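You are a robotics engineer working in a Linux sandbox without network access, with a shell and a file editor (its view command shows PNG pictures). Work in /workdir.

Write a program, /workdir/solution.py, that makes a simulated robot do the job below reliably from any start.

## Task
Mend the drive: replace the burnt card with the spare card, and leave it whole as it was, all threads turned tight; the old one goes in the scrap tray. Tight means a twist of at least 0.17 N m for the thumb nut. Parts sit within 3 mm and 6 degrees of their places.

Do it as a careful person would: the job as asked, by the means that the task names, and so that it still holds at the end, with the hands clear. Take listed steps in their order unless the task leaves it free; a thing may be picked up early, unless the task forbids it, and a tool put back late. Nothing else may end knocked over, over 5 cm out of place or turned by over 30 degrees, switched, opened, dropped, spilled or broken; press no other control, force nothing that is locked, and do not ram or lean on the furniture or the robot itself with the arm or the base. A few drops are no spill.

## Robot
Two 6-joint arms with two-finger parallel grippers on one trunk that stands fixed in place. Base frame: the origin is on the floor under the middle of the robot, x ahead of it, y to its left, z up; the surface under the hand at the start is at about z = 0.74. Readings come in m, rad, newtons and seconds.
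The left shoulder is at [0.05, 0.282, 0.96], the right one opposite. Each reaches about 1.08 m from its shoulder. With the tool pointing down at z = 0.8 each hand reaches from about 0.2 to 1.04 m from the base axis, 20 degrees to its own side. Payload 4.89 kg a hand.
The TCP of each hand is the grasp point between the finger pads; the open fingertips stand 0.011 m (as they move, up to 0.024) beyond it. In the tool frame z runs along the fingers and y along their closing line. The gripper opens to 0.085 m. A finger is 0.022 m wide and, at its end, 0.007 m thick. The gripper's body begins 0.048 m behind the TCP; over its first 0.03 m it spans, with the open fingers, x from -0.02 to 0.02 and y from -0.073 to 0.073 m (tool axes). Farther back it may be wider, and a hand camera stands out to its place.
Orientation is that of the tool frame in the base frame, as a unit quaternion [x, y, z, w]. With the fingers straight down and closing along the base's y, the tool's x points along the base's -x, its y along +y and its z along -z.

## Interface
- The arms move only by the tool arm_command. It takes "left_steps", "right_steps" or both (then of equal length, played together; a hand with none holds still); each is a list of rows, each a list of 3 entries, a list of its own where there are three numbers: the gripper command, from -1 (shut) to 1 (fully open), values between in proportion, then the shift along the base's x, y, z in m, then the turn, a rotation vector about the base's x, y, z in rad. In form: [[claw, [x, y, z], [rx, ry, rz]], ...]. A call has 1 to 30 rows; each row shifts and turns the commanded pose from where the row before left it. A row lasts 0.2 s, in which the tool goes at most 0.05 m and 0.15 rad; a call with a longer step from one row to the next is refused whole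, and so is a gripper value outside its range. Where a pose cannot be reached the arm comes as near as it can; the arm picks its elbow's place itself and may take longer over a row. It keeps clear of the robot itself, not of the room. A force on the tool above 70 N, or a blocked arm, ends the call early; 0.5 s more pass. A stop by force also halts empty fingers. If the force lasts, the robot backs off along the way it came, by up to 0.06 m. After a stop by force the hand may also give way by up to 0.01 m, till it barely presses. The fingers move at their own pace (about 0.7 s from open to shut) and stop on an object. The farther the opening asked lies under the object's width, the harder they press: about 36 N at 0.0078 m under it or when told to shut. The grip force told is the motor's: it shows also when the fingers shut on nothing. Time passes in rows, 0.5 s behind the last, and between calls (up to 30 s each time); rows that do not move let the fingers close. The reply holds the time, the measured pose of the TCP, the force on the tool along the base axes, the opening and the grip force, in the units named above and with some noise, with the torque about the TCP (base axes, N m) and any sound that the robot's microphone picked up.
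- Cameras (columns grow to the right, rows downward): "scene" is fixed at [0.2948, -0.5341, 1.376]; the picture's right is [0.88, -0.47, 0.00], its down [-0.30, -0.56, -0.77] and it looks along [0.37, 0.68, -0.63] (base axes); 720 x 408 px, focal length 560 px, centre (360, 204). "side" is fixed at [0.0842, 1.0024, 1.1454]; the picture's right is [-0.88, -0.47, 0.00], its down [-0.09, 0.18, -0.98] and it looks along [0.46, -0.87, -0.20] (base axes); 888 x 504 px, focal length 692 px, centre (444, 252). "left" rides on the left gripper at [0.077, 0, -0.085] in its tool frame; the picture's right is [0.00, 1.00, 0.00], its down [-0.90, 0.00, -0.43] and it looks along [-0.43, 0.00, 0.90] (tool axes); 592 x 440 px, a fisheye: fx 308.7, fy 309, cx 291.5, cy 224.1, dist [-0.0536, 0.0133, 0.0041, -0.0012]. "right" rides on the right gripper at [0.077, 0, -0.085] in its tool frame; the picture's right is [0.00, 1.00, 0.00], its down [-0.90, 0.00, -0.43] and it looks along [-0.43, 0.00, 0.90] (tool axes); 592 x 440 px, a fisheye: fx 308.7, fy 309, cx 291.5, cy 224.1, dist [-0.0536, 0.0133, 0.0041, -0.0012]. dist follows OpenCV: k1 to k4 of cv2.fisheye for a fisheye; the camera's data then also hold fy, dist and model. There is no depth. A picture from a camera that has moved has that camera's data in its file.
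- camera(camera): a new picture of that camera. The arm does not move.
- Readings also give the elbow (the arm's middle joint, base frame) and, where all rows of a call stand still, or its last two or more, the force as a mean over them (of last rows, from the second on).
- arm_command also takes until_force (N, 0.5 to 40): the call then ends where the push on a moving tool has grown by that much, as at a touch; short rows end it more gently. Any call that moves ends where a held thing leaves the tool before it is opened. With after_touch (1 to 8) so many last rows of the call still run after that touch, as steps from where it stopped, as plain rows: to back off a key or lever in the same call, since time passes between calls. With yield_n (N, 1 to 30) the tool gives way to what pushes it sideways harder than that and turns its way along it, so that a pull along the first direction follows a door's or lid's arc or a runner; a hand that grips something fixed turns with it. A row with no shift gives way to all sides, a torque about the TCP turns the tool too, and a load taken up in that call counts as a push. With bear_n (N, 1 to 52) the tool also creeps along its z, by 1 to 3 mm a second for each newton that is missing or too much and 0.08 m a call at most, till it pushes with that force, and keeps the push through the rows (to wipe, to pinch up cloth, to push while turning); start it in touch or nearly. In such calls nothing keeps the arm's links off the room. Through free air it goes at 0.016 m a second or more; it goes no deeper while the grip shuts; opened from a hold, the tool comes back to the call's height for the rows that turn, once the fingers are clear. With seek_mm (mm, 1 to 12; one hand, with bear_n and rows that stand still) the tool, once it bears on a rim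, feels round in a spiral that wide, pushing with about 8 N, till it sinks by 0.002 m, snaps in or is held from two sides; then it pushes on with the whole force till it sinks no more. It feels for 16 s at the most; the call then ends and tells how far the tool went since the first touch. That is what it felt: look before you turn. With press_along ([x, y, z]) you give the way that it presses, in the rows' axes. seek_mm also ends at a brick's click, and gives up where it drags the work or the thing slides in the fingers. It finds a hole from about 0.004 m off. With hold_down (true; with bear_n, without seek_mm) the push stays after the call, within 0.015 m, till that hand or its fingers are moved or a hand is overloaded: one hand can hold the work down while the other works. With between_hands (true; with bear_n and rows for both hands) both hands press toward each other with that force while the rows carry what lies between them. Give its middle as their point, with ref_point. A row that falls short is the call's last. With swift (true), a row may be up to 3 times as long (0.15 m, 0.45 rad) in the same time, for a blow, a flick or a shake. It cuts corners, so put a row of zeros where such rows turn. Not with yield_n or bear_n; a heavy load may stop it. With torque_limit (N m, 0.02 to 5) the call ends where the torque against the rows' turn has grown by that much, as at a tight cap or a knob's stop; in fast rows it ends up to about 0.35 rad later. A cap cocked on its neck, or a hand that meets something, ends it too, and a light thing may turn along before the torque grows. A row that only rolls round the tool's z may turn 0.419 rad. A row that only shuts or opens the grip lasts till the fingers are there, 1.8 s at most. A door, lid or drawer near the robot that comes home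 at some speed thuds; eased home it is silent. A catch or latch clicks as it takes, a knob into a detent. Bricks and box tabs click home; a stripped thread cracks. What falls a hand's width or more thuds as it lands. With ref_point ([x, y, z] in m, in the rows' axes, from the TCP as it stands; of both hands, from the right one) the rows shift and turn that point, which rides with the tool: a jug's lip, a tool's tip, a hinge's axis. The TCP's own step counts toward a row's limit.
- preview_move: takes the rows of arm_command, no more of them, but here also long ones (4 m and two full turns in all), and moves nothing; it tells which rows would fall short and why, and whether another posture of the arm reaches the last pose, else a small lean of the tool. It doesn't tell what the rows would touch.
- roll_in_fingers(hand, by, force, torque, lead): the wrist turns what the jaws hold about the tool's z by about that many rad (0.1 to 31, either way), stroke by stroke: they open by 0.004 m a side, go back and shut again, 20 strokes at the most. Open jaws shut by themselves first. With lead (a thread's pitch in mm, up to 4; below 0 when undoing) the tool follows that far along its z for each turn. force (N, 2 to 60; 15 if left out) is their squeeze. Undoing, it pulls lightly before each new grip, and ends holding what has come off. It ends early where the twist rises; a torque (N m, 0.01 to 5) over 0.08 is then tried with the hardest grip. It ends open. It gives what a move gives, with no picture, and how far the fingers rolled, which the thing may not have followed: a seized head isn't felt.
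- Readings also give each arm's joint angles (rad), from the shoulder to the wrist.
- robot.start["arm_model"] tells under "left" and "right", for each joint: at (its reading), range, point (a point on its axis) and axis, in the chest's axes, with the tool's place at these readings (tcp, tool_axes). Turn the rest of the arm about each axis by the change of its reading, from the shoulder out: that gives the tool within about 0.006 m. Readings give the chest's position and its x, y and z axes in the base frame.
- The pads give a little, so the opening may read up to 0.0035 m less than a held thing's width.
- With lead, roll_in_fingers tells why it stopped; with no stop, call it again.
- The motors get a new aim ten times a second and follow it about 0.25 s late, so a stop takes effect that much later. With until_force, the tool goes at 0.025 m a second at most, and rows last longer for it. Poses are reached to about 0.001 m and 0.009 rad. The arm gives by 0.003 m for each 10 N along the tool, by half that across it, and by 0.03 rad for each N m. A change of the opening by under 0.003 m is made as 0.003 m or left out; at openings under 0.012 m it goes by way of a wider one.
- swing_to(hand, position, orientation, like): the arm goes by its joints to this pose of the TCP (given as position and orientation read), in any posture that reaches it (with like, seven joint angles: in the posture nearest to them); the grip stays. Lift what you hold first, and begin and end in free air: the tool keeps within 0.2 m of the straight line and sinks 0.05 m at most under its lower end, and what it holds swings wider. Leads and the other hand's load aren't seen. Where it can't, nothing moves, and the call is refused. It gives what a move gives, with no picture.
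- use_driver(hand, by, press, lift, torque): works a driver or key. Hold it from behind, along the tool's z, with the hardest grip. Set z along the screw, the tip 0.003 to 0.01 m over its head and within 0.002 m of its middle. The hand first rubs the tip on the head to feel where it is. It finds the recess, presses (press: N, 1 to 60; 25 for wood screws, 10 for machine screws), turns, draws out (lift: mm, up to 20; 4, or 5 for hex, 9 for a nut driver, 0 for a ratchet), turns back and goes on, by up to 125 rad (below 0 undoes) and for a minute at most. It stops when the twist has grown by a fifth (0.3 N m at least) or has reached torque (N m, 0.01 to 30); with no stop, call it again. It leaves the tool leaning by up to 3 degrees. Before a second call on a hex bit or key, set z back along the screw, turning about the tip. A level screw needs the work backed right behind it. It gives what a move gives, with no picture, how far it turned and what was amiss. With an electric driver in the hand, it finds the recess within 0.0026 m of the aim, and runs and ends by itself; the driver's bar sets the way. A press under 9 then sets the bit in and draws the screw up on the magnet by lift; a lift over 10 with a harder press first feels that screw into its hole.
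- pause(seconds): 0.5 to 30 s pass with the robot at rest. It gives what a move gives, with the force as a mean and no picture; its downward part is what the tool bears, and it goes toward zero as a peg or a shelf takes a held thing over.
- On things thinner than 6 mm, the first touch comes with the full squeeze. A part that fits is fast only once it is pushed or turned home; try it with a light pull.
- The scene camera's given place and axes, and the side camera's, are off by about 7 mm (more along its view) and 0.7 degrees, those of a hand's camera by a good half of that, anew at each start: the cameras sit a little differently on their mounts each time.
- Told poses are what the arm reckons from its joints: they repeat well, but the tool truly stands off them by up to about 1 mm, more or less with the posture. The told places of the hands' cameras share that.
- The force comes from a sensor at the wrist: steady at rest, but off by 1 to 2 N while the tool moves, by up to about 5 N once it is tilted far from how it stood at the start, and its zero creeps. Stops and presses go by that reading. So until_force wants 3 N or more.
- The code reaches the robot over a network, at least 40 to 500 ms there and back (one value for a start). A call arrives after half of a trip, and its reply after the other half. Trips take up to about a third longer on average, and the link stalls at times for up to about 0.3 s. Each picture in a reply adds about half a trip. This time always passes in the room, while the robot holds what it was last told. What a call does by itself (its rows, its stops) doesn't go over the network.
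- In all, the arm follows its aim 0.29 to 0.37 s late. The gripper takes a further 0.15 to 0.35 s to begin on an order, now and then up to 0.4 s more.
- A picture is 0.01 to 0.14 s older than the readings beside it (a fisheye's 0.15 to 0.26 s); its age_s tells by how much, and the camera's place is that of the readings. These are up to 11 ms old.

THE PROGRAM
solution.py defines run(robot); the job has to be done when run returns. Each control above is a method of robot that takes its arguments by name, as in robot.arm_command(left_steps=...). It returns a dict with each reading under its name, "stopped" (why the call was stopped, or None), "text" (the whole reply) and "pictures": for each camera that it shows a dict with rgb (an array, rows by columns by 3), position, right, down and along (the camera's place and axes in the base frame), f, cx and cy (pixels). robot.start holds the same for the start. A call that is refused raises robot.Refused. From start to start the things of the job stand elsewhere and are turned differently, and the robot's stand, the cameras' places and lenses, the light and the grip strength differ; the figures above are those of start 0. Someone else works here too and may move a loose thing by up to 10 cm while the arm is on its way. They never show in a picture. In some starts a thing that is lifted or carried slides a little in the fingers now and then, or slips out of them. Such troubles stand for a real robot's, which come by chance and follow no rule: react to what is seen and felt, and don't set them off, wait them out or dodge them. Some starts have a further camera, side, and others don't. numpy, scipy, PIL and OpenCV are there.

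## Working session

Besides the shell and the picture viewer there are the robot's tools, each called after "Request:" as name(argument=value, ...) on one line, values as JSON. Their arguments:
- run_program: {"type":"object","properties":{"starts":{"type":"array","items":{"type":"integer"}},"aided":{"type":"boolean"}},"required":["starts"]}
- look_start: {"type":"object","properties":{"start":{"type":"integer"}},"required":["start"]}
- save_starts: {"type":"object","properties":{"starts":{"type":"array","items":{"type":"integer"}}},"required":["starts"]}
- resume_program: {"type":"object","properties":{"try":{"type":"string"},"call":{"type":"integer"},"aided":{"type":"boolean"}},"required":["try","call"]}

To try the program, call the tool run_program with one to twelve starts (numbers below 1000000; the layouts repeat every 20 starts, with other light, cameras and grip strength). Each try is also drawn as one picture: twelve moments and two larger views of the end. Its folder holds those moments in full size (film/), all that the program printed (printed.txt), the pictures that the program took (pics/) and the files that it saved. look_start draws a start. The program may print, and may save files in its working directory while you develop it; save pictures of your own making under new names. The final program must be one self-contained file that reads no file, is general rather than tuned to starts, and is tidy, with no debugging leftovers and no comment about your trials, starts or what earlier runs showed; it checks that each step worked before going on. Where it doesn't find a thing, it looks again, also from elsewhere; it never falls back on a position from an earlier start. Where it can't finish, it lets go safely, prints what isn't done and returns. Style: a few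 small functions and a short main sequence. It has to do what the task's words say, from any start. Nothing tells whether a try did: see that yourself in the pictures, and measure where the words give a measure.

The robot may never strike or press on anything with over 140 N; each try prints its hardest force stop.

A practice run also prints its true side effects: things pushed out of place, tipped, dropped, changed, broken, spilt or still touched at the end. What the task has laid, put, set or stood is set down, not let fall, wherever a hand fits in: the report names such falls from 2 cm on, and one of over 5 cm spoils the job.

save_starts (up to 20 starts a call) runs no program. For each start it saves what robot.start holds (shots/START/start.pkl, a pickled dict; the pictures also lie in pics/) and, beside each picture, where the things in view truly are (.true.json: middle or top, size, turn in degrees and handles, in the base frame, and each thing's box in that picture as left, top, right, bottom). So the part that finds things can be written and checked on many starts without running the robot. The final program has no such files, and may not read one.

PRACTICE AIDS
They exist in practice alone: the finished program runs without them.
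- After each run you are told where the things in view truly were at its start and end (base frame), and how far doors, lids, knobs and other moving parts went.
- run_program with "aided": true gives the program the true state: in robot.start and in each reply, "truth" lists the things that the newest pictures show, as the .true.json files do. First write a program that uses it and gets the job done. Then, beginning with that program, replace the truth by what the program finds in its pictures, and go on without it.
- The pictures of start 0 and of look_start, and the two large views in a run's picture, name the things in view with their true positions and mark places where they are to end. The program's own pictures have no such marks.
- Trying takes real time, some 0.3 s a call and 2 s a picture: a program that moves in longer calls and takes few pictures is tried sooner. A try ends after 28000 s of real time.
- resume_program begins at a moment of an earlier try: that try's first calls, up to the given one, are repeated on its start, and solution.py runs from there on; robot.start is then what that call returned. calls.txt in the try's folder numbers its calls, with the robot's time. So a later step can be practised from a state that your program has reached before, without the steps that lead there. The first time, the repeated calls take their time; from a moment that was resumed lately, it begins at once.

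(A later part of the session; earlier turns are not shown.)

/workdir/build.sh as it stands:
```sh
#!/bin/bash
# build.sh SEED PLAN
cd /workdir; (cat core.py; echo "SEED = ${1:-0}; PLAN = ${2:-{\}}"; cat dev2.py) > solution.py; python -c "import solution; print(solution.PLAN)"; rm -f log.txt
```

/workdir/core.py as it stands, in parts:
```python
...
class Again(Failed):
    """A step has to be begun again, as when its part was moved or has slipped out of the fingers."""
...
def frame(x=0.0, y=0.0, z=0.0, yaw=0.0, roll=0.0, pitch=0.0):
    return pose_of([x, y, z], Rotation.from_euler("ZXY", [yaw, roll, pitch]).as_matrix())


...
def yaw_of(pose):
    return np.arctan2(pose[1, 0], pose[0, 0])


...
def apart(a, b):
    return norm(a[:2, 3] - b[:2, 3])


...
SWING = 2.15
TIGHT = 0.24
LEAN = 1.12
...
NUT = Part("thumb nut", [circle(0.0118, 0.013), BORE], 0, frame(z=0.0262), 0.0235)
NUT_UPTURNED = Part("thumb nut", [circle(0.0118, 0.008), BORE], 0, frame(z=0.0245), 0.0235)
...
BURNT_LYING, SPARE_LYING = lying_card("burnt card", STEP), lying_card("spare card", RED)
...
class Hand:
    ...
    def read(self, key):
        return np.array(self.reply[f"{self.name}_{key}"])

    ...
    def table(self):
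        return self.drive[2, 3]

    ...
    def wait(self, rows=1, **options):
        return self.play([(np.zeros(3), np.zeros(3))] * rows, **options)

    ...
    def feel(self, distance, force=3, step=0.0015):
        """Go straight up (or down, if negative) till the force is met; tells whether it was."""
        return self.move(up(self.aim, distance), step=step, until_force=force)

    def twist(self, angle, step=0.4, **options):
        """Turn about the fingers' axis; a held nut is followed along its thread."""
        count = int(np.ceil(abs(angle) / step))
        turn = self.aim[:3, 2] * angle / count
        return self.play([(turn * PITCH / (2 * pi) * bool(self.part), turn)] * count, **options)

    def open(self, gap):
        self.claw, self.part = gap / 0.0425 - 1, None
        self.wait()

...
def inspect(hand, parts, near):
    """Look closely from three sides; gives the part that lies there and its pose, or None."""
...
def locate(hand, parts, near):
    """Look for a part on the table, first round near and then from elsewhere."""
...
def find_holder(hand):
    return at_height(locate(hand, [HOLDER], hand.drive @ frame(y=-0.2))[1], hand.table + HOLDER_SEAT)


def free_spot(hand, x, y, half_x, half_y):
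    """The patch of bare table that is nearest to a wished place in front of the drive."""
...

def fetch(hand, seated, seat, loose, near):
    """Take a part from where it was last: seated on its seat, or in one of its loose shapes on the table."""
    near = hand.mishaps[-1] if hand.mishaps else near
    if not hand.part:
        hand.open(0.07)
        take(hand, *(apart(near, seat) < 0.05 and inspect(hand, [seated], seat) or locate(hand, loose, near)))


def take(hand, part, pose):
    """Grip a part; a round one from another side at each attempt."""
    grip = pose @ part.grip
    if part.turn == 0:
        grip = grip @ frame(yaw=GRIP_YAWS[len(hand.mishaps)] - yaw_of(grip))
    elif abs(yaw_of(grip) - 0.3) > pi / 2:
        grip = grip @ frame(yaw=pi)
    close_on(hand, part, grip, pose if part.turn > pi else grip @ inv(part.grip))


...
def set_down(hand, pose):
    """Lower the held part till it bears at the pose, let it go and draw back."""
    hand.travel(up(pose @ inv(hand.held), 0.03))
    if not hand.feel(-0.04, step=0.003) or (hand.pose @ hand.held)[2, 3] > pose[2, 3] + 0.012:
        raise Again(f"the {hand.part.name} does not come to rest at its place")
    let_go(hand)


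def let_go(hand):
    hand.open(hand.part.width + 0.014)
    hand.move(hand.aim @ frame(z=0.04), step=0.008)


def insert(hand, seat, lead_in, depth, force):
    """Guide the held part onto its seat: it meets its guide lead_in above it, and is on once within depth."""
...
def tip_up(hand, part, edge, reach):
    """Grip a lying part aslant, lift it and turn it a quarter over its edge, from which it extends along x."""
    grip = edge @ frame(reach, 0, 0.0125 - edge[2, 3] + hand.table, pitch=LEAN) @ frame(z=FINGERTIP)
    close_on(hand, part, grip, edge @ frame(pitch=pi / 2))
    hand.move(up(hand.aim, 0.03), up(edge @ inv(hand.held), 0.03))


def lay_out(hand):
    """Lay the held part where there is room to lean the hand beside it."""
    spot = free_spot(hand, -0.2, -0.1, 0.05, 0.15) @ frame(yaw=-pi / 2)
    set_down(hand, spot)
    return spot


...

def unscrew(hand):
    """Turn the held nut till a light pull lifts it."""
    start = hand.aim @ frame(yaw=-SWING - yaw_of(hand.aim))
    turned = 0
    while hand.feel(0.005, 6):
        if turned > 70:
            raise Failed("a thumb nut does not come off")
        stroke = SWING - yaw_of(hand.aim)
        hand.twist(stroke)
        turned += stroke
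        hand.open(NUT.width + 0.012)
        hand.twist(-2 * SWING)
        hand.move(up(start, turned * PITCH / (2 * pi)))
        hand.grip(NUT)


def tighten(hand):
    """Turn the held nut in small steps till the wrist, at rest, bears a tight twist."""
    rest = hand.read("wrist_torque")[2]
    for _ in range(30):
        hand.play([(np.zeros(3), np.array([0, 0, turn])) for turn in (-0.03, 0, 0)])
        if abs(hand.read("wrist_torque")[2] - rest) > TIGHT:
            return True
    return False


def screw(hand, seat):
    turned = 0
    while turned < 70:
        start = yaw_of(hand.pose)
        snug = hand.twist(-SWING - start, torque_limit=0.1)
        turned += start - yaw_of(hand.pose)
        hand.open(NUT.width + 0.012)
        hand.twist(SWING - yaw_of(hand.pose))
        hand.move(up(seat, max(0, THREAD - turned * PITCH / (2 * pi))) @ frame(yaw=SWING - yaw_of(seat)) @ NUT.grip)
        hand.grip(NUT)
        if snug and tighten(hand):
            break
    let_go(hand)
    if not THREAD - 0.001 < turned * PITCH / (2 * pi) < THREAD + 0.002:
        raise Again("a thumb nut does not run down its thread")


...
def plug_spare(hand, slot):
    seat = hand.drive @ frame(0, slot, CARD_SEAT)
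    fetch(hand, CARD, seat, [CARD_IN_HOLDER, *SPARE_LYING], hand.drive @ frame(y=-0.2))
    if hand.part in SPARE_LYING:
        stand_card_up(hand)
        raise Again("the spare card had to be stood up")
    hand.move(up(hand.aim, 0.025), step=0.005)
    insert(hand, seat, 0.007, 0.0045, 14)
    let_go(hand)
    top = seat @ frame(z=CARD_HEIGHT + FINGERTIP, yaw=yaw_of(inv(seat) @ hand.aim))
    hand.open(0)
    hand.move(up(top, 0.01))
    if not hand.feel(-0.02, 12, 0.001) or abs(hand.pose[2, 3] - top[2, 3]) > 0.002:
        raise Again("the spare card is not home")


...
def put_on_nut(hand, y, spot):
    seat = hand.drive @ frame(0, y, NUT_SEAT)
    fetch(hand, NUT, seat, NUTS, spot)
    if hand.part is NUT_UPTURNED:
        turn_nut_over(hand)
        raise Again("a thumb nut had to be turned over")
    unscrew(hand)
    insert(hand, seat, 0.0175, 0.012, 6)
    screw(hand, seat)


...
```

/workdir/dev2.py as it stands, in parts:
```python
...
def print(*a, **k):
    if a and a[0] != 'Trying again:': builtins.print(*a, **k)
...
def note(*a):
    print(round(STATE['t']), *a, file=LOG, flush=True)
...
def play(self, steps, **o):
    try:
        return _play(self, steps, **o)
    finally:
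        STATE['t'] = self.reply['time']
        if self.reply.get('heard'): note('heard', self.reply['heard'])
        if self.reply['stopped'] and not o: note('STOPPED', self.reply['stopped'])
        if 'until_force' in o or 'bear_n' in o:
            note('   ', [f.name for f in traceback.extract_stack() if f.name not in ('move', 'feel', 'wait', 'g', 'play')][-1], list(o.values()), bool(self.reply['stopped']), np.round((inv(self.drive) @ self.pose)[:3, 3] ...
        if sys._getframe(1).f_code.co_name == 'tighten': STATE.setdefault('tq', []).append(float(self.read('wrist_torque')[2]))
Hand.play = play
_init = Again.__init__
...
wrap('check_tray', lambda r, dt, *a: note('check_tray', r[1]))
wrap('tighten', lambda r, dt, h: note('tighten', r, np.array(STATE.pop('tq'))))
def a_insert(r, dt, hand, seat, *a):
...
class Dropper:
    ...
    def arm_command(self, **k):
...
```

```bash
cd /workdir; cat runs/009_start0/printed.txt | cut -c1-220 | head -90;  grep -h -E "tight|stroke" runs/014_start22/log.txt | cut -c1-200
```

```text
free t 1006.0 p [0.6099, 0.1099, 0.8395] rv [0.    0.    0.002] F [-0.5 -0.1  0.4] T [0.03, -0.07, 0.02] gap 0.036 gf 0.1  
shut t 1007.6 p [0.6099, 0.1101, 0.8395] rv [0.    0.    0.002] F [-0.38  0.29  0.23] T [0.11, -0.06, 0.03] gap 0.0044 gf 35.7  
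loosen [(0.014, -0.12, ''), (0.036, -0.11, ''), (0.056, -0.11, ''), (0.072, -0.11, ''), (0.096, -0.1, ''), (0.118, -0.11, ''), (0.134, -0.12, ''), (0.158, -0.1, ''), (0.172, -0.1, ''), (0.196, -0.07, ''), (0.222, -0.11, 
    thumb nut [([0.475, 0.184, 0.746], -87.0, 0, [0.74, 0.753]), ([0.609, -0.11, 0.821], -85.0, 0, [0.814, 0.827])]
open t 1020.5 p [0.6095, 0.1093, 0.8404] rv [0.    0.002 0.244] F [-0.18  0.25  0.08] T [0.07, -0.07, 0.02] gap 0.0364 gf 0.0  
free t 1030.2 p [0.6093, -0.1101, 0.8392] rv [-0.    -0.     2.272] F [-0.6 -0.5  0.6] T [0.08, -0.1, 0.02] gap 0.0364 gf 0.1  
shut t 1031.7 p [0.6093, -0.1102, 0.8393] rv [-0.    -0.     2.272] F [-1.07 -0.77  0.94] T [0.08, -0.1, 0.03] gap 0.0236 gf 36.1  
turned t 1035.5 p [0.6092, -0.11, 0.8387] rv [ 0.     0.    -2.127] F [-0.9 -0.9  0.5] T [0.13, -0.14, 0.05] gap 0.0236 gf 35.6  
back t 1039.4 p [0.6091, -0.1099, 0.8395] rv [ 0.003 -0.005  2.272] F [-0.5 -0.6  0.3] T [0.09, -0.09, 0.02] gap 0.0364 gf 0.0  
free t 1039.4 p [0.6091, -0.1099, 0.8395] rv [ 0.003 -0.005  2.272] F [-0.5 -0.6  0.3] T [0.09, -0.09, 0.02] gap 0.0364 gf 0.0  
shut t 1040.9 p [0.6091, -0.11, 0.8397] rv [ 0.003 -0.005  2.272] F [-0.49 -0.43  0.44] T [0.02, -0.03, 0.02] gap 0.0232 gf 35.8  
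turned t 1043.0 p [0.6094, -0.11, 0.8394] rv [-0.004 -0.004 -0.072] F [0.6 0.2 0.8] T [0.0, 0.04, -0.05] gap 0.0232 gf 35.7  stopped in row 8 (right hand): the torque grew by the amount asked; the commanded pose is now t
    thumb nut [([0.475, 0.184, 0.746], -87.0, 0, [0.74, 0.753]), ([0.609, -0.11, 0.82], -108.0, 0, [0.813, 0.826])]
tighten [(-0.062, 0.12, ''), (-0.08, 0.09, ''), (-0.1, 0.13, ''), (-0.12, 0.14, ''), (-0.142, 0.13, ''), (-0.16, 0.16, ''), (-0.18, 0.17, ''), (-0.206, 0.09, ''), (-0.218, 0.2, ''), (-0.243, 0.11, '')]
    thumb nut [([0.475, 0.184, 0.746], -87.0, 0, [0.74, 0.753]), ([0.609, -0.11, 0.82], -119.0, 0, [0.813, 0.826])]
tighten [(-0.259, 0.21, ''), (-0.283, 0.24, ''), (-0.297, 0.22, ''), (-0.319, 0.24, ''), (-0.342, 0.22, ''), (-0.354, 0.24, ''), (-0.376, 0.27, ''), (-0.399, 0.29, ''), (-0.419, 0.3, ''), (-0.44, 0.31, '')]
    thumb nut [([0.475, 0.184, 0.746], -87.0, 0, [0.74, 0.753]), ([0.609, -0.11, 0.82], -129.0, 0, [0.813, 0.826])]
tighten [(-0.476, 0.31, ''), (-0.516, 0.36, ''), (-0.555, 0.4, ''), (-0.59, 0.36, ''), (-0.632, 0.37, ''), (-0.673, 0.38, ''), (-0.713, 0.38, ''), (-0.754, 0.28, ''), (-0.793, 0.31, ''), (-0.836, 0.31, '')]
    thumb nut [([0.475, 0.184, 0.746], -87.0, 0, [0.74, 0.753]), ([0.609, -0.11, 0.82], -139.0, 0, [0.813, 0.826])]
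tighten [(-0.938, 0.2, ''), (-1.043, 0.12, ''), (-1.134, 0.32, ''), (-1.233, 0.39, ''), (-1.337, 0.32, ''), (-1.439, 0.26, ''), (-1.543, 0.17, ''), (-1.637, 0.22, ''), (-1.736, 0.39, ''), (-1.835, 0.37, '')]
    thumb nut [([0.475, 0.184, 0.746], -87.0, 0, [0.74, 0.753]), ([0.609, -0.11, 0.82], -141.0, 0, [0.813, 0.826])]
open t 1083.5 p [0.6093, -0.1101, 0.8397] rv [-0.007  0.    -1.845] F [-0.52 -0.54 -0.3 ] T [0.09, -0.1, 0.02] gap 0.0364 gf 0.0  
shut t 1085.1 p [0.6093, -0.1101, 0.8397] rv [-0.007  0.    -1.845] F [-0.72 -0.57  0.63] T [0.21, 0.04, 0.04] gap 0.024 gf 36.0  
loosen [(-1.832, -0.1, ''), (-1.813, -0.13, ''), (-1.786, -0.1, ''), (-1.771, -0.07, ''), (-1.745, -0.06, ''), (-1.729, -0.08, ''), (-1.711, -0.12, ''), (-1.692, -0.15, ''), (-1.67, -0.17, ''), (-1.654, -0.23, ''), (-1.6
    thumb nut [([0.475, 0.184, 0.746], -87.0, 0, [0.74, 0.753]), ([0.609, -0.11, 0.82], -139.0, 0, [0.813, 0.826])]
454 stroke 2.1 4.8 [0.2 0.  0.2] [ 0.01 -0.02  0.05] False
463 stroke 6.5 4.2 [0.  0.  0.4] [0.   0.05 0.02] False
473 stroke 10.8 4.0 [0.  0.4 0. ] [-0.03 -0.02 -0.02] False
483 stroke 15.0 4.1 [-0.2  0.4  0.2] [-0.06 -0.01  0.03] False
493 stroke 19.3 2.8 [ 0.1  0.4 -1.5] [-0.02 -0.02 -0.01] False
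504 stroke 23.7 2.0 [ 0.7  0.  -2.2] [0.01 0.03 0.  ] False
515 stroke 27.9 1.8 [ 0.6  0.2 -2.2] [ 0.01  0.04 -0.02] False
526 stroke 32.2 0.9 [ 0.6  0.4 -2.3] [-0.01  0.   -0.01] False
537 stroke 36.5 0.1 [ 0.2  0.8 -1.7] [-0.09  0.04 -0.01] False
546 stroke 37.9 -0.1 [-0.1  0.6  0.4] [-0.07 -0.01 -0.23] True
555 tight True 0.01 [-0.02 -0.01 -0.09] -0.33116968483047193
584 stroke 2.2 5.7 [0.4 0.4 0.1] [-0.07 -0.02  0.04] False
594 stroke 6.5 4.3 [-0.1  0.5  0.6] [-0.04  0.03  0.03] False
603 stroke 10.8 4.3 [-0.2  0.4  0.4] [-0.04 -0.01  0.04] False
613 stroke 15.1 3.2 [ 0.1  0.9 -1.9] [-0.08  0.01 -0.01] False
624 stroke 19.4 2.8 [ 0.2  0.5 -1.6] [-0.02  0.03 -0.03] False
635 stroke 23.7 2.0 [-0.2  1.  -1. ] [ 0.03  0.03 -0.01] False
646 stroke 28.0 1.3 [ 0.1  0.6 -1.8] [-0.04  0.01 -0.01] False
657 stroke 32.3 0.9 [ 0.5  0.3 -2.5] [-0.01  0.05 -0.02] False
668 stroke 36.6 0.0 [-0.5  0.3 -1.3] [-0.01 -0.06 -0.02] False
677 stroke 37.9 -0.1 [0.  0.3 0. ] [ 0.    0.02 -0.22] True
686 tight True 0.02 [-0.11 -0.03  0.  ] -0.308362060743514
```

```bash
cd /workdir; cp solution.py sol_keep.py; grep -n -E "^(37[6-9]|38[0-8]) " runs/018_start35/calls.txt; cat > solution.py <<'E'
import numpy as np
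from scipy.spatial.transform import Rotation as R
Z=[0,0,0]
def yaw(r):
    m=R.from_quat(r['right_orientation']).as_matrix()*[-1,1,-1]; return np.arctan2(m[1,0],m[0,0])
def nut(robot):
    t=robot.camera(camera='right')['truth']; t=[x for x in t if x['name']=='thumb nut' and x['centre'][2]>0.8]; return [(x['yaw'],x['foot_top_z'][0]) for x in t]
def run(robot):
    r=robot.start; print(r['right_finger_gap'], r['right_grasp_force'], yaw(r), r['right_position'], nut(robot))
    for i in range(50):
        rs=[robot.arm_command(right_steps=[[-1,Z,[0,0,-0.03]],[-1,Z,Z],[-1,Z,Z]])]
        rs+=[robot.arm_command(right_steps=[[-1,Z,Z]]) for _ in range(3)]
        T=[x['right_wrist_torque'][2] for x in rs]
        print(i, round(np.degrees(yaw(rs[-1])),1), T, round(np.mean(T),3), rs[-1]['right_finger_gap'], nut(robot) if i%2 else '')
E
```

```text
376:376 719.5 s arm_command
377:377 722.4 s arm_command
378:378 723.7 s arm_command
379:379 726.7 s arm_command
380:380 727.6 s arm_command
381:381 728.9 s arm_command
382:382 730.8 s arm_command
383:383 731.9 s arm_command
384:384 733.2 s arm_command
385:385 734.1 s arm_command
386:386 735.4 s arm_command
387:387 736.7 s arm_command
388:388 738.0 s arm_command
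```

Request:
resume_program(try="018_start35", call=386, aided=true)

```text
start 35: the program ran to its end; ended at 940 s after 226 calls; force stops 0; side effects: drive nut is still touched; picture: runs/019_start35/film.png
truly, at the start (base frame, m): fan cover middle [0.609, -0.1, 0.82], turned -90.0 degrees; red card middle [0.604, -0.031, 0.78], turned -90.0 degrees; red card middle [0.604, -0.077, 0.78], turned -90.0 degrees; red card middle [0.604, -0.123, 0.78], turned -90.0 degrees; spare card middle [0.645, -0.332, 0.77], turned -127.0 degrees; thumb nut middle [0.609, 0.01, 0.82], turned -90.0 degrees; thumb nut middle [0.609, -0.21, 0.82], turned -90.0 degrees; burnt card middle [0.604, -0.169, 0.78], turned -90.0 degrees; scrap tray top [0.594, 0.13, 0.744], turned -90.0 degrees; card holder middle [0.649, -0.336, 0.751], turned -127.0 degrees; scrap tray middle [0.594, 0.13, 0.754], turned -90.0 degrees; leaflet middle [0.842, 0.007, 0.873], turned -87.0 degrees
truly, at the end (base frame, m): fan cover middle [0.609, -0.1, 0.82], turned -90.0 degrees; red card middle [0.604, -0.031, 0.78], turned -90.0 degrees; red card middle [0.604, -0.077, 0.78], turned -90.0 degrees; red card middle [0.604, -0.123, 0.78], turned -90.0 degrees; spare card middle [0.604, -0.169, 0.78], turned -90.0 degrees; thumb nut middle [0.51, 0.01, 0.746], turned -148.0 degrees; thumb nut middle [0.609, -0.21, 0.82], turned 175.0 degrees; burnt card middle [0.592, 0.139, 0.75], turned 175.0 degrees; scrap tray top [0.594, 0.13, 0.744], turned -90.0 degrees; card holder middle [0.649, -0.336, 0.751], turned -127.0 degrees; leaflet middle [0.842, 0.007, 0.873], turned -87.0 degrees; scrap tray middle [0.594, 0.13, 0.754], turned -90.0 degrees
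39 
5 113.0 [0.05, 0.02, 0.03, 0.02] 0.03 0.0239 [(-159.0, 0.813)]
6 111.6 [0.07, 0.04, 0.03, 0.04] 0.045 0.0239 
7 109.7 [0.07, 0.03, 0.03, 0.02] 0.038 0.0239 [(-162.0, 0.813)]
8 108.1 [0.12, 0.02, 0.03, 0.0] 0.042 0.0239 
9 106.1 [0.07, 0.07, 0.03, 0.02] 0.048 0.0239 [(-165.0, 0.813)]
10 104.7 [0.1, 0.05, 0.06, 0.01] 0.055 0.0239 
11 102.8 [0.13, 0.07, 0.04, 0.03] 0.068 0.0239 [(-169.0, 0.813)]
12 101.0 [0.17, 0.08, 0.06, 0.04] 0.088 0.0239 
13 99.4 [0.17, 0.08, 0.05, 0.01] 0.078 0.0239 [(-170.0, 0.813)]
14 97.7 [0.17, 0.06, 0.06, 0.02] 0.078 0.0239 
15 95.9 [0.12, 0.07, 0.04, 0.01] 0.06 0.0239 [(-171.0, 0.813)]
16 94.1 [0.11, 0.06, -0.01, 0.0] 0.04 0.0239 
17 92.4 [0.13, 0.08, 0.04, 0.01] 0.065 0.0237 [(-171.0, 0.813)]
18 90.6 [0.11, 0.04, 0.01, -0.01] 0.038 0.0237 
19 89.0 [0.08, 0.03, -0.01, -0.01] 0.023 0.0237 [(-172.0, 0.813)]
20 87.1 [0.05, 0.02, -0.03, -0.02] 0.005 0.0237 
21 85.5 [0.09, 0.05, 0.04, -0.01] 0.042 0.0231 [(-172.0, 0.813)]
22 83.8 [0.11, 0.03, -0.01, 0.04] 0.042 0.0231 
23 82.1 [0.13, 0.1, 0.08, 0.03] 0.085 0.0231 [(-173.0, 0.813)]
24 80.6 [0.18, 0.06, 0.04, 0.03] 0.077 0.0231 
25 78.7 [0.18, 0.09, 0.07, 0.02] 0.09 0.0231 [(-174.0, 0.813)]
26 77.2 [0.14, 0.11, 0.06, 0.05] 0.09 0.0231 
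27 75.5 [0.19, 0.08, 0.05, 0.01] 0.082 0.0231 [(-177.0, 0.813)]
28 73.6 [0.36, 0.18, 0.13, 0.12] 0.198 0.0237 
29 71.7 [0.28, 0.18, 0.15, 0.08] 0.172 0.0237 [(-179.0, 0.813)]
30 70.4 [0.23, 0.12, 0.16, 0.09] 0.15 0.0237 
31 68.7 [0.2, 0.17, 0.1, 0.13] 0.15 0.0237 [(179.0, 0.813)]
32 66.7 [0.3, 0.09, 0.12, 0.14] 0.162 0.0237 
33 64.9 [0.16, 0.14, 0.1, 0.05] 0.112 0.0237 [(177.0, 0.813)]
34 63.3 [0.22, 0.09, 0.1, 0.02] 0.108 0.0237 
35 61.8 [0.26, 0.05, 0.08, 0.02] 0.103 0.0239 [(176.0, 0.813)]
36 59.9 [0.2, 0.04, 0.1, 0.02] 0.09 0.0239 
37 57.9 [0.25, 0.1, 0.04, 0.06] 0.112 0.0239 [(176.0, 0.813)]
38 56.5 [0.15, 0.09, 0.0, 0.05] 0.072 0.0239 
39 54.6 [0.19, 0.0, 0.09, 0.02] 0.075 0.0239 [(175.0, 0.813)]
40 53.1 [0.13, -0.01, 0.01, -0.01] 0.03 0.0239 
41 50.8 [0.08, 0.0, 0.06, -0.03] 0.028 0.0239 [(175.0, 0.813)]
42 49.3 [0.1, -0.02, -0.04, -0.09] -0.012 0.0237 
43 47.6 [0.07, 0.05, -0.07, -0.04] 0.003 0.0237 [(175.0, 0.813)]
44 45.9 [0.09, 0.03, -0.03, -0.05] 0.01 0.0237 
45 44.2 [0.01, -0.05, -0.11, -0.02] -0.042 0.0237 [(175.0, 0.813)]
46 42.5 [0.11, 0.08, -0.03, -0.12] 0.01 0.0231 
47 41.0 [0.13, 0.09, 0.02, -0.08] 0.04 0.0231 [(175.0, 0.813)]
48 39.0 [0.14, 0.05, 0.11, 0.11] 0.102 0.0231 
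49 37.7 [0.18, 0.16, 0.13, 0.1] 0.142 0.0231 [(175.0, 0.813)]
```

```bash
cd /workdir; cat > solution.py <<'E'
import numpy as np
from scipy.spatial.transform import Rotation as R
Z=[0,0,0]
def yaw(r):
    m=R.from_quat(r['right_orientation']).as_matrix()*[-1,1,-1]; return np.arctan2(m[1,0],m[0,0])
def nut(robot):
    t=robot.camera(camera='right')['truth']; t=[x for x in t if x['name']=='thumb nut' and x['centre'][2]>0.8]; return [x['yaw'] for x in t]
def run(robot):
    r=robot.start; print(r['right_grasp_force'], round(np.degrees(yaw(r))), nut(robot))
    for lim in (0.1,0.13,0.17,0.17,0.2,0.2,0.25,0.25,0.3,0.3,0.17,0.35,0.4):
        r=robot.arm_command(right_steps=[[-1,Z,[0,0,-0.03]]]*20, torque_limit=lim)
        print(lim, bool(r['stopped']), round(np.degrees(yaw(r)),1), r['right_wrist_torque'][2], nut(robot))
        robot.pause(seconds=3)
E
```

```text
(no output)
```

Request:
resume_program(try="018_start35", call=386, aided=true)

```text
start 35: the program ran to its end; ended at 808 s after 40 calls; force stops 0; side effects: drive nut is still touched; picture: runs/020_start35/film.png
truly, at the start (base frame, m): fan cover middle [0.609, -0.1, 0.82], turned -90.0 degrees; red card middle [0.604, -0.031, 0.78], turned -90.0 degrees; red card middle [0.604, -0.077, 0.78], turned -90.0 degrees; red card middle [0.604, -0.123, 0.78], turned -90.0 degrees; spare card middle [0.645, -0.332, 0.77], turned -127.0 degrees; thumb nut middle [0.609, 0.01, 0.82], turned -90.0 degrees; thumb nut middle [0.609, -0.21, 0.82], turned -90.0 degrees; burnt card middle [0.604, -0.169, 0.78], turned -90.0 degrees; scrap tray top [0.594, 0.13, 0.744], turned -90.0 degrees; card holder middle [0.649, -0.336, 0.751], turned -127.0 degrees; scrap tray middle [0.594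, 0.13, 0.754], turned -90.0 degrees; leaflet middle [0.842, 0.007, 0.873], turned -87.0 degrees
truly, at the end (base frame, m): fan cover middle [0.609, -0.1, 0.82], turned -90.0 degrees; red card middle [0.604, -0.031, 0.78], turned -90.0 degrees; red card middle [0.604, -0.077, 0.78], turned -90.0 degrees; red card middle [0.604, -0.123, 0.78], turned -90.0 degrees; spare card middle [0.604, -0.169, 0.78], turned -90.0 degrees; thumb nut middle [0.51, 0.01, 0.746], turned -148.0 degrees; thumb nut middle [0.609, -0.21, 0.82], turned 178.0 degrees; burnt card middle [0.592, 0.139, 0.75], turned 175.0 degrees; scrap tray top [0.594, 0.13, 0.744], turned -90.0 degrees; card holder middle [0.649, -0.336, 0.751], turned -127.0 degrees; leaflet middle [0.842, 0.007, 0.873], turned -87.0 degrees; scrap tray middle [0.594, 0.13, 0.754], turned -90.0 degrees
36.9 123 [-149.0]
0.1 True 121.1 -0.09 [-151.0]
0.13 True 117.3 -0.08 [-155.0]
0.17 True 108.1 -0.18 [-164.0]
0.17 True 107.6 -0.2 [-164.0]
0.2 True 107.4 -0.2 [-165.0]
0.2 True 104.4 -0.22 [-168.0]
0.25 True 103.2 -0.22 [-170.0]
0.25 True 102.9 -0.2 [-171.0]
0.3 True 101.9 -0.2 [-173.0]
0.3 True 101.4 -0.2 [-173.0]
0.17 True 101.2 -0.2 [-174.0]
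0.35 True 75.2 -0.11 [-177.0]
0.4 False 41.8 0.27 [178.0]
```

```bash
cd /workdir; python - <<'E'
s = open('core.py').read()
def rep(a, b):
    global s
    assert s.count(a) == 1, (s.count(a), a)
    s = s.replace(a, b)
i, j = s.index('def tighten'), s.index('def screw')
s = s[:i] + '''def tighten(hand):
    """Turn the held nut slowly till it stands a tight twist; a weaker grip makes do with a smaller margin."""
    for torque in TIGHT:
        if hand.twist(-0.89, 0.03, torque_limit=torque):
            return True
        hand.wait(12)
    return False


''' + s[j:]
rep("TIGHT = 0.24", "TIGHT = (0.3, 0.26, 0.22)")
rep('''    insert(hand, seat, 0.007, 0.0045, 14)
    let_go(hand)
''', '''    insert(hand, seat, 0.007, 0.0045, 14)
    hand.feel(-0.015, 24, 0.001)
    let_go(hand)
''')
rep("hand.feel(-0.02, 12, 0.001)", "hand.feel(-0.022, 20, 0.001)")
open('core.py', 'w').write(s)
d = open('dev2.py').read()
d = d.replace("        if sys._getframe(1).f_code.co_name == 'tighten': STATE.setdefault('tq', []).append(float(self.read('wrist_torque')[2]))\n", "")
d = d.replace("note('tighten', r, np.array(STATE.pop('tq'))))", "note('tighten', r, round(SWING - yaw_of(h.pose), 2), h.read('wrist_torque')[2], h.read('grasp_force')))")
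open('dev2.py', 'w').write(d)
E
sed -n '/^601/,/^711/p' runs/018_start13/log.txt | cut -c1-200; echo; sed -n '/^684/,/^888/p' runs/018_start21/log.txt | cut -c1-220
```

```text
601     plug_spare [12] True [  1.5 -69.6  89.5] [-0.3  0.1  2.3]
609 search 39 fan cover 0.81 [438.  50.]
625 inspect 42 COVER [439.8  50.  740.6] -0.6 tilt 0 [0.84 0.85 0.85] 9.4 ('fan cover', [0.438, 0.05, 0.753], -90.0, 0)
640     close_on [6] False [-170.    -0.5   30.9] [-0.3  0.   0.3]
644 EVENT 644 the fingers did not close on the fan cover
649 search 43 fan cover 0.78 [464. 134.]
665 inspect 46 COVER [465.3 134.2 740.6] -0.3 tilt 0 [0.86 0.86 0.86] 8.8 ('fan cover', [0.464, 0.134, 0.753], -90.0, 0)
679     close_on [6] False [-144.1   84.1   31.9] [-0.2  0.3  0.7]
691     insert [6] True [  0.4   0.3 116.8] [-0.2 -0.4  2. ]
710     insert [8, 4, [0, 0, -1]] False [ 0.5  1.1 97.9] [ 2.  -7.2  6.5]
711     insert [6] True [ 0.4  1.1 97.8] [ 0.3 -3.5  0.9]

684     insert [6] True [-0.5 -0.1 98.4] [ 1.1  0.3 -0.8]
684 inserted fan cover [ 0.1 -0.1  0.6  0.  -6.  -3.2]
692 search 45 thumb nut 0.94 [509.   3.]
692 search 45 thumb nut 0.9 [509.   3.]
706 inspect 48 NUT [509.5   2.4 740.7] 0.0 tilt 0 [1.   1.   1.   0.79 0.79 0.79] 0.9 ('thumb nut', [0.509, 0.002, 0.746], -147.0, 0)
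713     close_on [6] False [-99.6 -98.4  26.8] [ 0.   0.8 -0.4]
716     unscrew [6] False [-99.6 -98.4  31.7] [-0.5  0.3 -0.6]
716 EVENT 716 the thumb nut slipped out of the fingers
719 STOPPED stopped in row 7 (right hand): the held thing left the tool; the commanded pose is now the measured one
724 search 49 thumb nut 0.95 [535.  27.]
724 search 49 thumb nut 0.94 [535.  27.]
738 inspect 52 NUT_UPTURNED [535.2  26.8 740.7] 0.2 tilt 0 [0.81 0.82 0.82 0.84 0.84 0.84] 0.9 ('thumb nut', [0.535, 0.027, 0.746], 25.0, 180)
745     close_on [6] False [-72.9 -73.1  25. ] [-0.4  0.8 -0.1]
747 EVENT 747 the thumb nut slipped out of the fingers
753 heard thud
753 STOPPED stopped in row 26 (right hand): the held thing left the tool; the commanded pose is now the measured one
758 search 53 thumb nut 0.92 [407.  10.]
758 search 53 thumb nut 0.93 [407.  11.]
773 inspect 56 NUT_UPTURNED [408.6  10.8 740.7] -0.2 tilt 0 [0.83 0.83 0.83 0.86 0.86 0.86] 0.8 ('thumb nut', [0.408, 0.011, 0.746], -18.0, 180)
781     close_on [6] False [-200.1  -89.7   24.1] [-0.4  0.8  0.5]
797     set_down [3] True [-200.3  -99.3   24.2] [0.3 1.3 0.6]
809     close_on [6] False [-200.6 -117.6   22.8] [1.8 0.5 0.8]
818     set_down [3] True [-200.   -65.5   31.2] [-1.7  0.4  0.4]
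831     close_on [6] False [-200.3 -103.9   22.9] [1.7 0.6 1. ]
841     set_down [3] True [-200.6  -51.8   29.2] [-1.2  0.3 -0.3]
844 EVENT 844 a thumb nut had to be turned over
851 search 58 thumb nut 0.93 [409.  37.]
851 search 58 thumb nut 0.92 [409.  37.]
865 inspect 61 NUT [408.8  36.8 740.7] 0.1 tilt 0 [0.99 0.99 0.99 0.78 0.77 0.77] 0.8 ('thumb nut', [0.409, 0.036, 0.746], -165.0, 0)
873     close_on [6] False [-199.9  -63.5   26.5] [ 0.1  0.9 -0.2]
876     unscrew [6] False [-200.3  -63.5   31.1] [ 0.4  1.2 -1.1]
888     insert [6] True [   0.2 -109.9  105.1] [ 0.2  1.7 -0.3]
```

```bash
cd /workdir; python - <<'E'
s = open('core.py').read()
def rep(a, b):
    global s
    assert s.count(a) == 1, (s.count(a), a)
    s = s.replace(a, b)
i, j = s.index('def fetch'), s.index('def take(')
s = s[:i] + '''def fetch(hand, seated, seat, loose, near):
    """Take a part from where it was last: seated on its seat, or in one of its loose shapes on the table."""
    if hand.part:
        return
    near = hand.mishaps[-1] if hand.mishaps else near
    hand.open(0.07)
    part, pose = apart(near, seat) < 0.05 and inspect(hand, [seated], seat) or locate(hand, loose, near)
    if part is NUT_UPTURNED:
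        turn_nut_over(hand, pose)
    elif part in SPARE_LYING:
        stand_card_up(hand, part, pose)
    else:
        return take(hand, part, pose)
    raise Again(f"the {part.name} had to be set upright")


''' + s[j:]
i, j = s.index('def lay_out'), s.index('def unscrew')
s = s[:i] + '''def lay_out(hand, part, pose):
    """Move a part to where there is room to lean the hand beside it."""
    spot = free_spot(hand, -0.2, -0.1, 0.05, 0.15) @ frame(yaw=-pi / 2)
    take(hand, part, pose)
    set_down(hand, spot)
    return spot


def turn_nut_over(hand, pose):
    spot = lay_out(hand, NUT_UPTURNED, pose)
    for x in (-0.0118, -0.0248):
        tip_up(hand, NUT, spot @ frame(x), 0.007)
        set_down(hand, spot @ frame(x))


def stand_card_up(hand, part, pose):
    spot = lay_out(hand, part, pose)
    holder = find_holder(hand)
    tip_up(hand, part, spot @ frame(-0.038, 0, 0.0108 if part is SPARE_LYING[0] else 0.0008), 0.032)
    insert(hand, holder, 0.018, 0.01, 5)
    let_go(hand)


''' + s[j:]
rep('''    if hand.part in SPARE_LYING:
        stand_card_up(hand)
        raise Again("the spare card had to be stood up")
''', '')
rep('''    if hand.part is NUT_UPTURNED:
        turn_nut_over(hand)
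        raise Again("a thumb nut had to be turned over")
''', '')
open('core.py', 'w').write(s)
E
./build.sh
```

```text
{}
```

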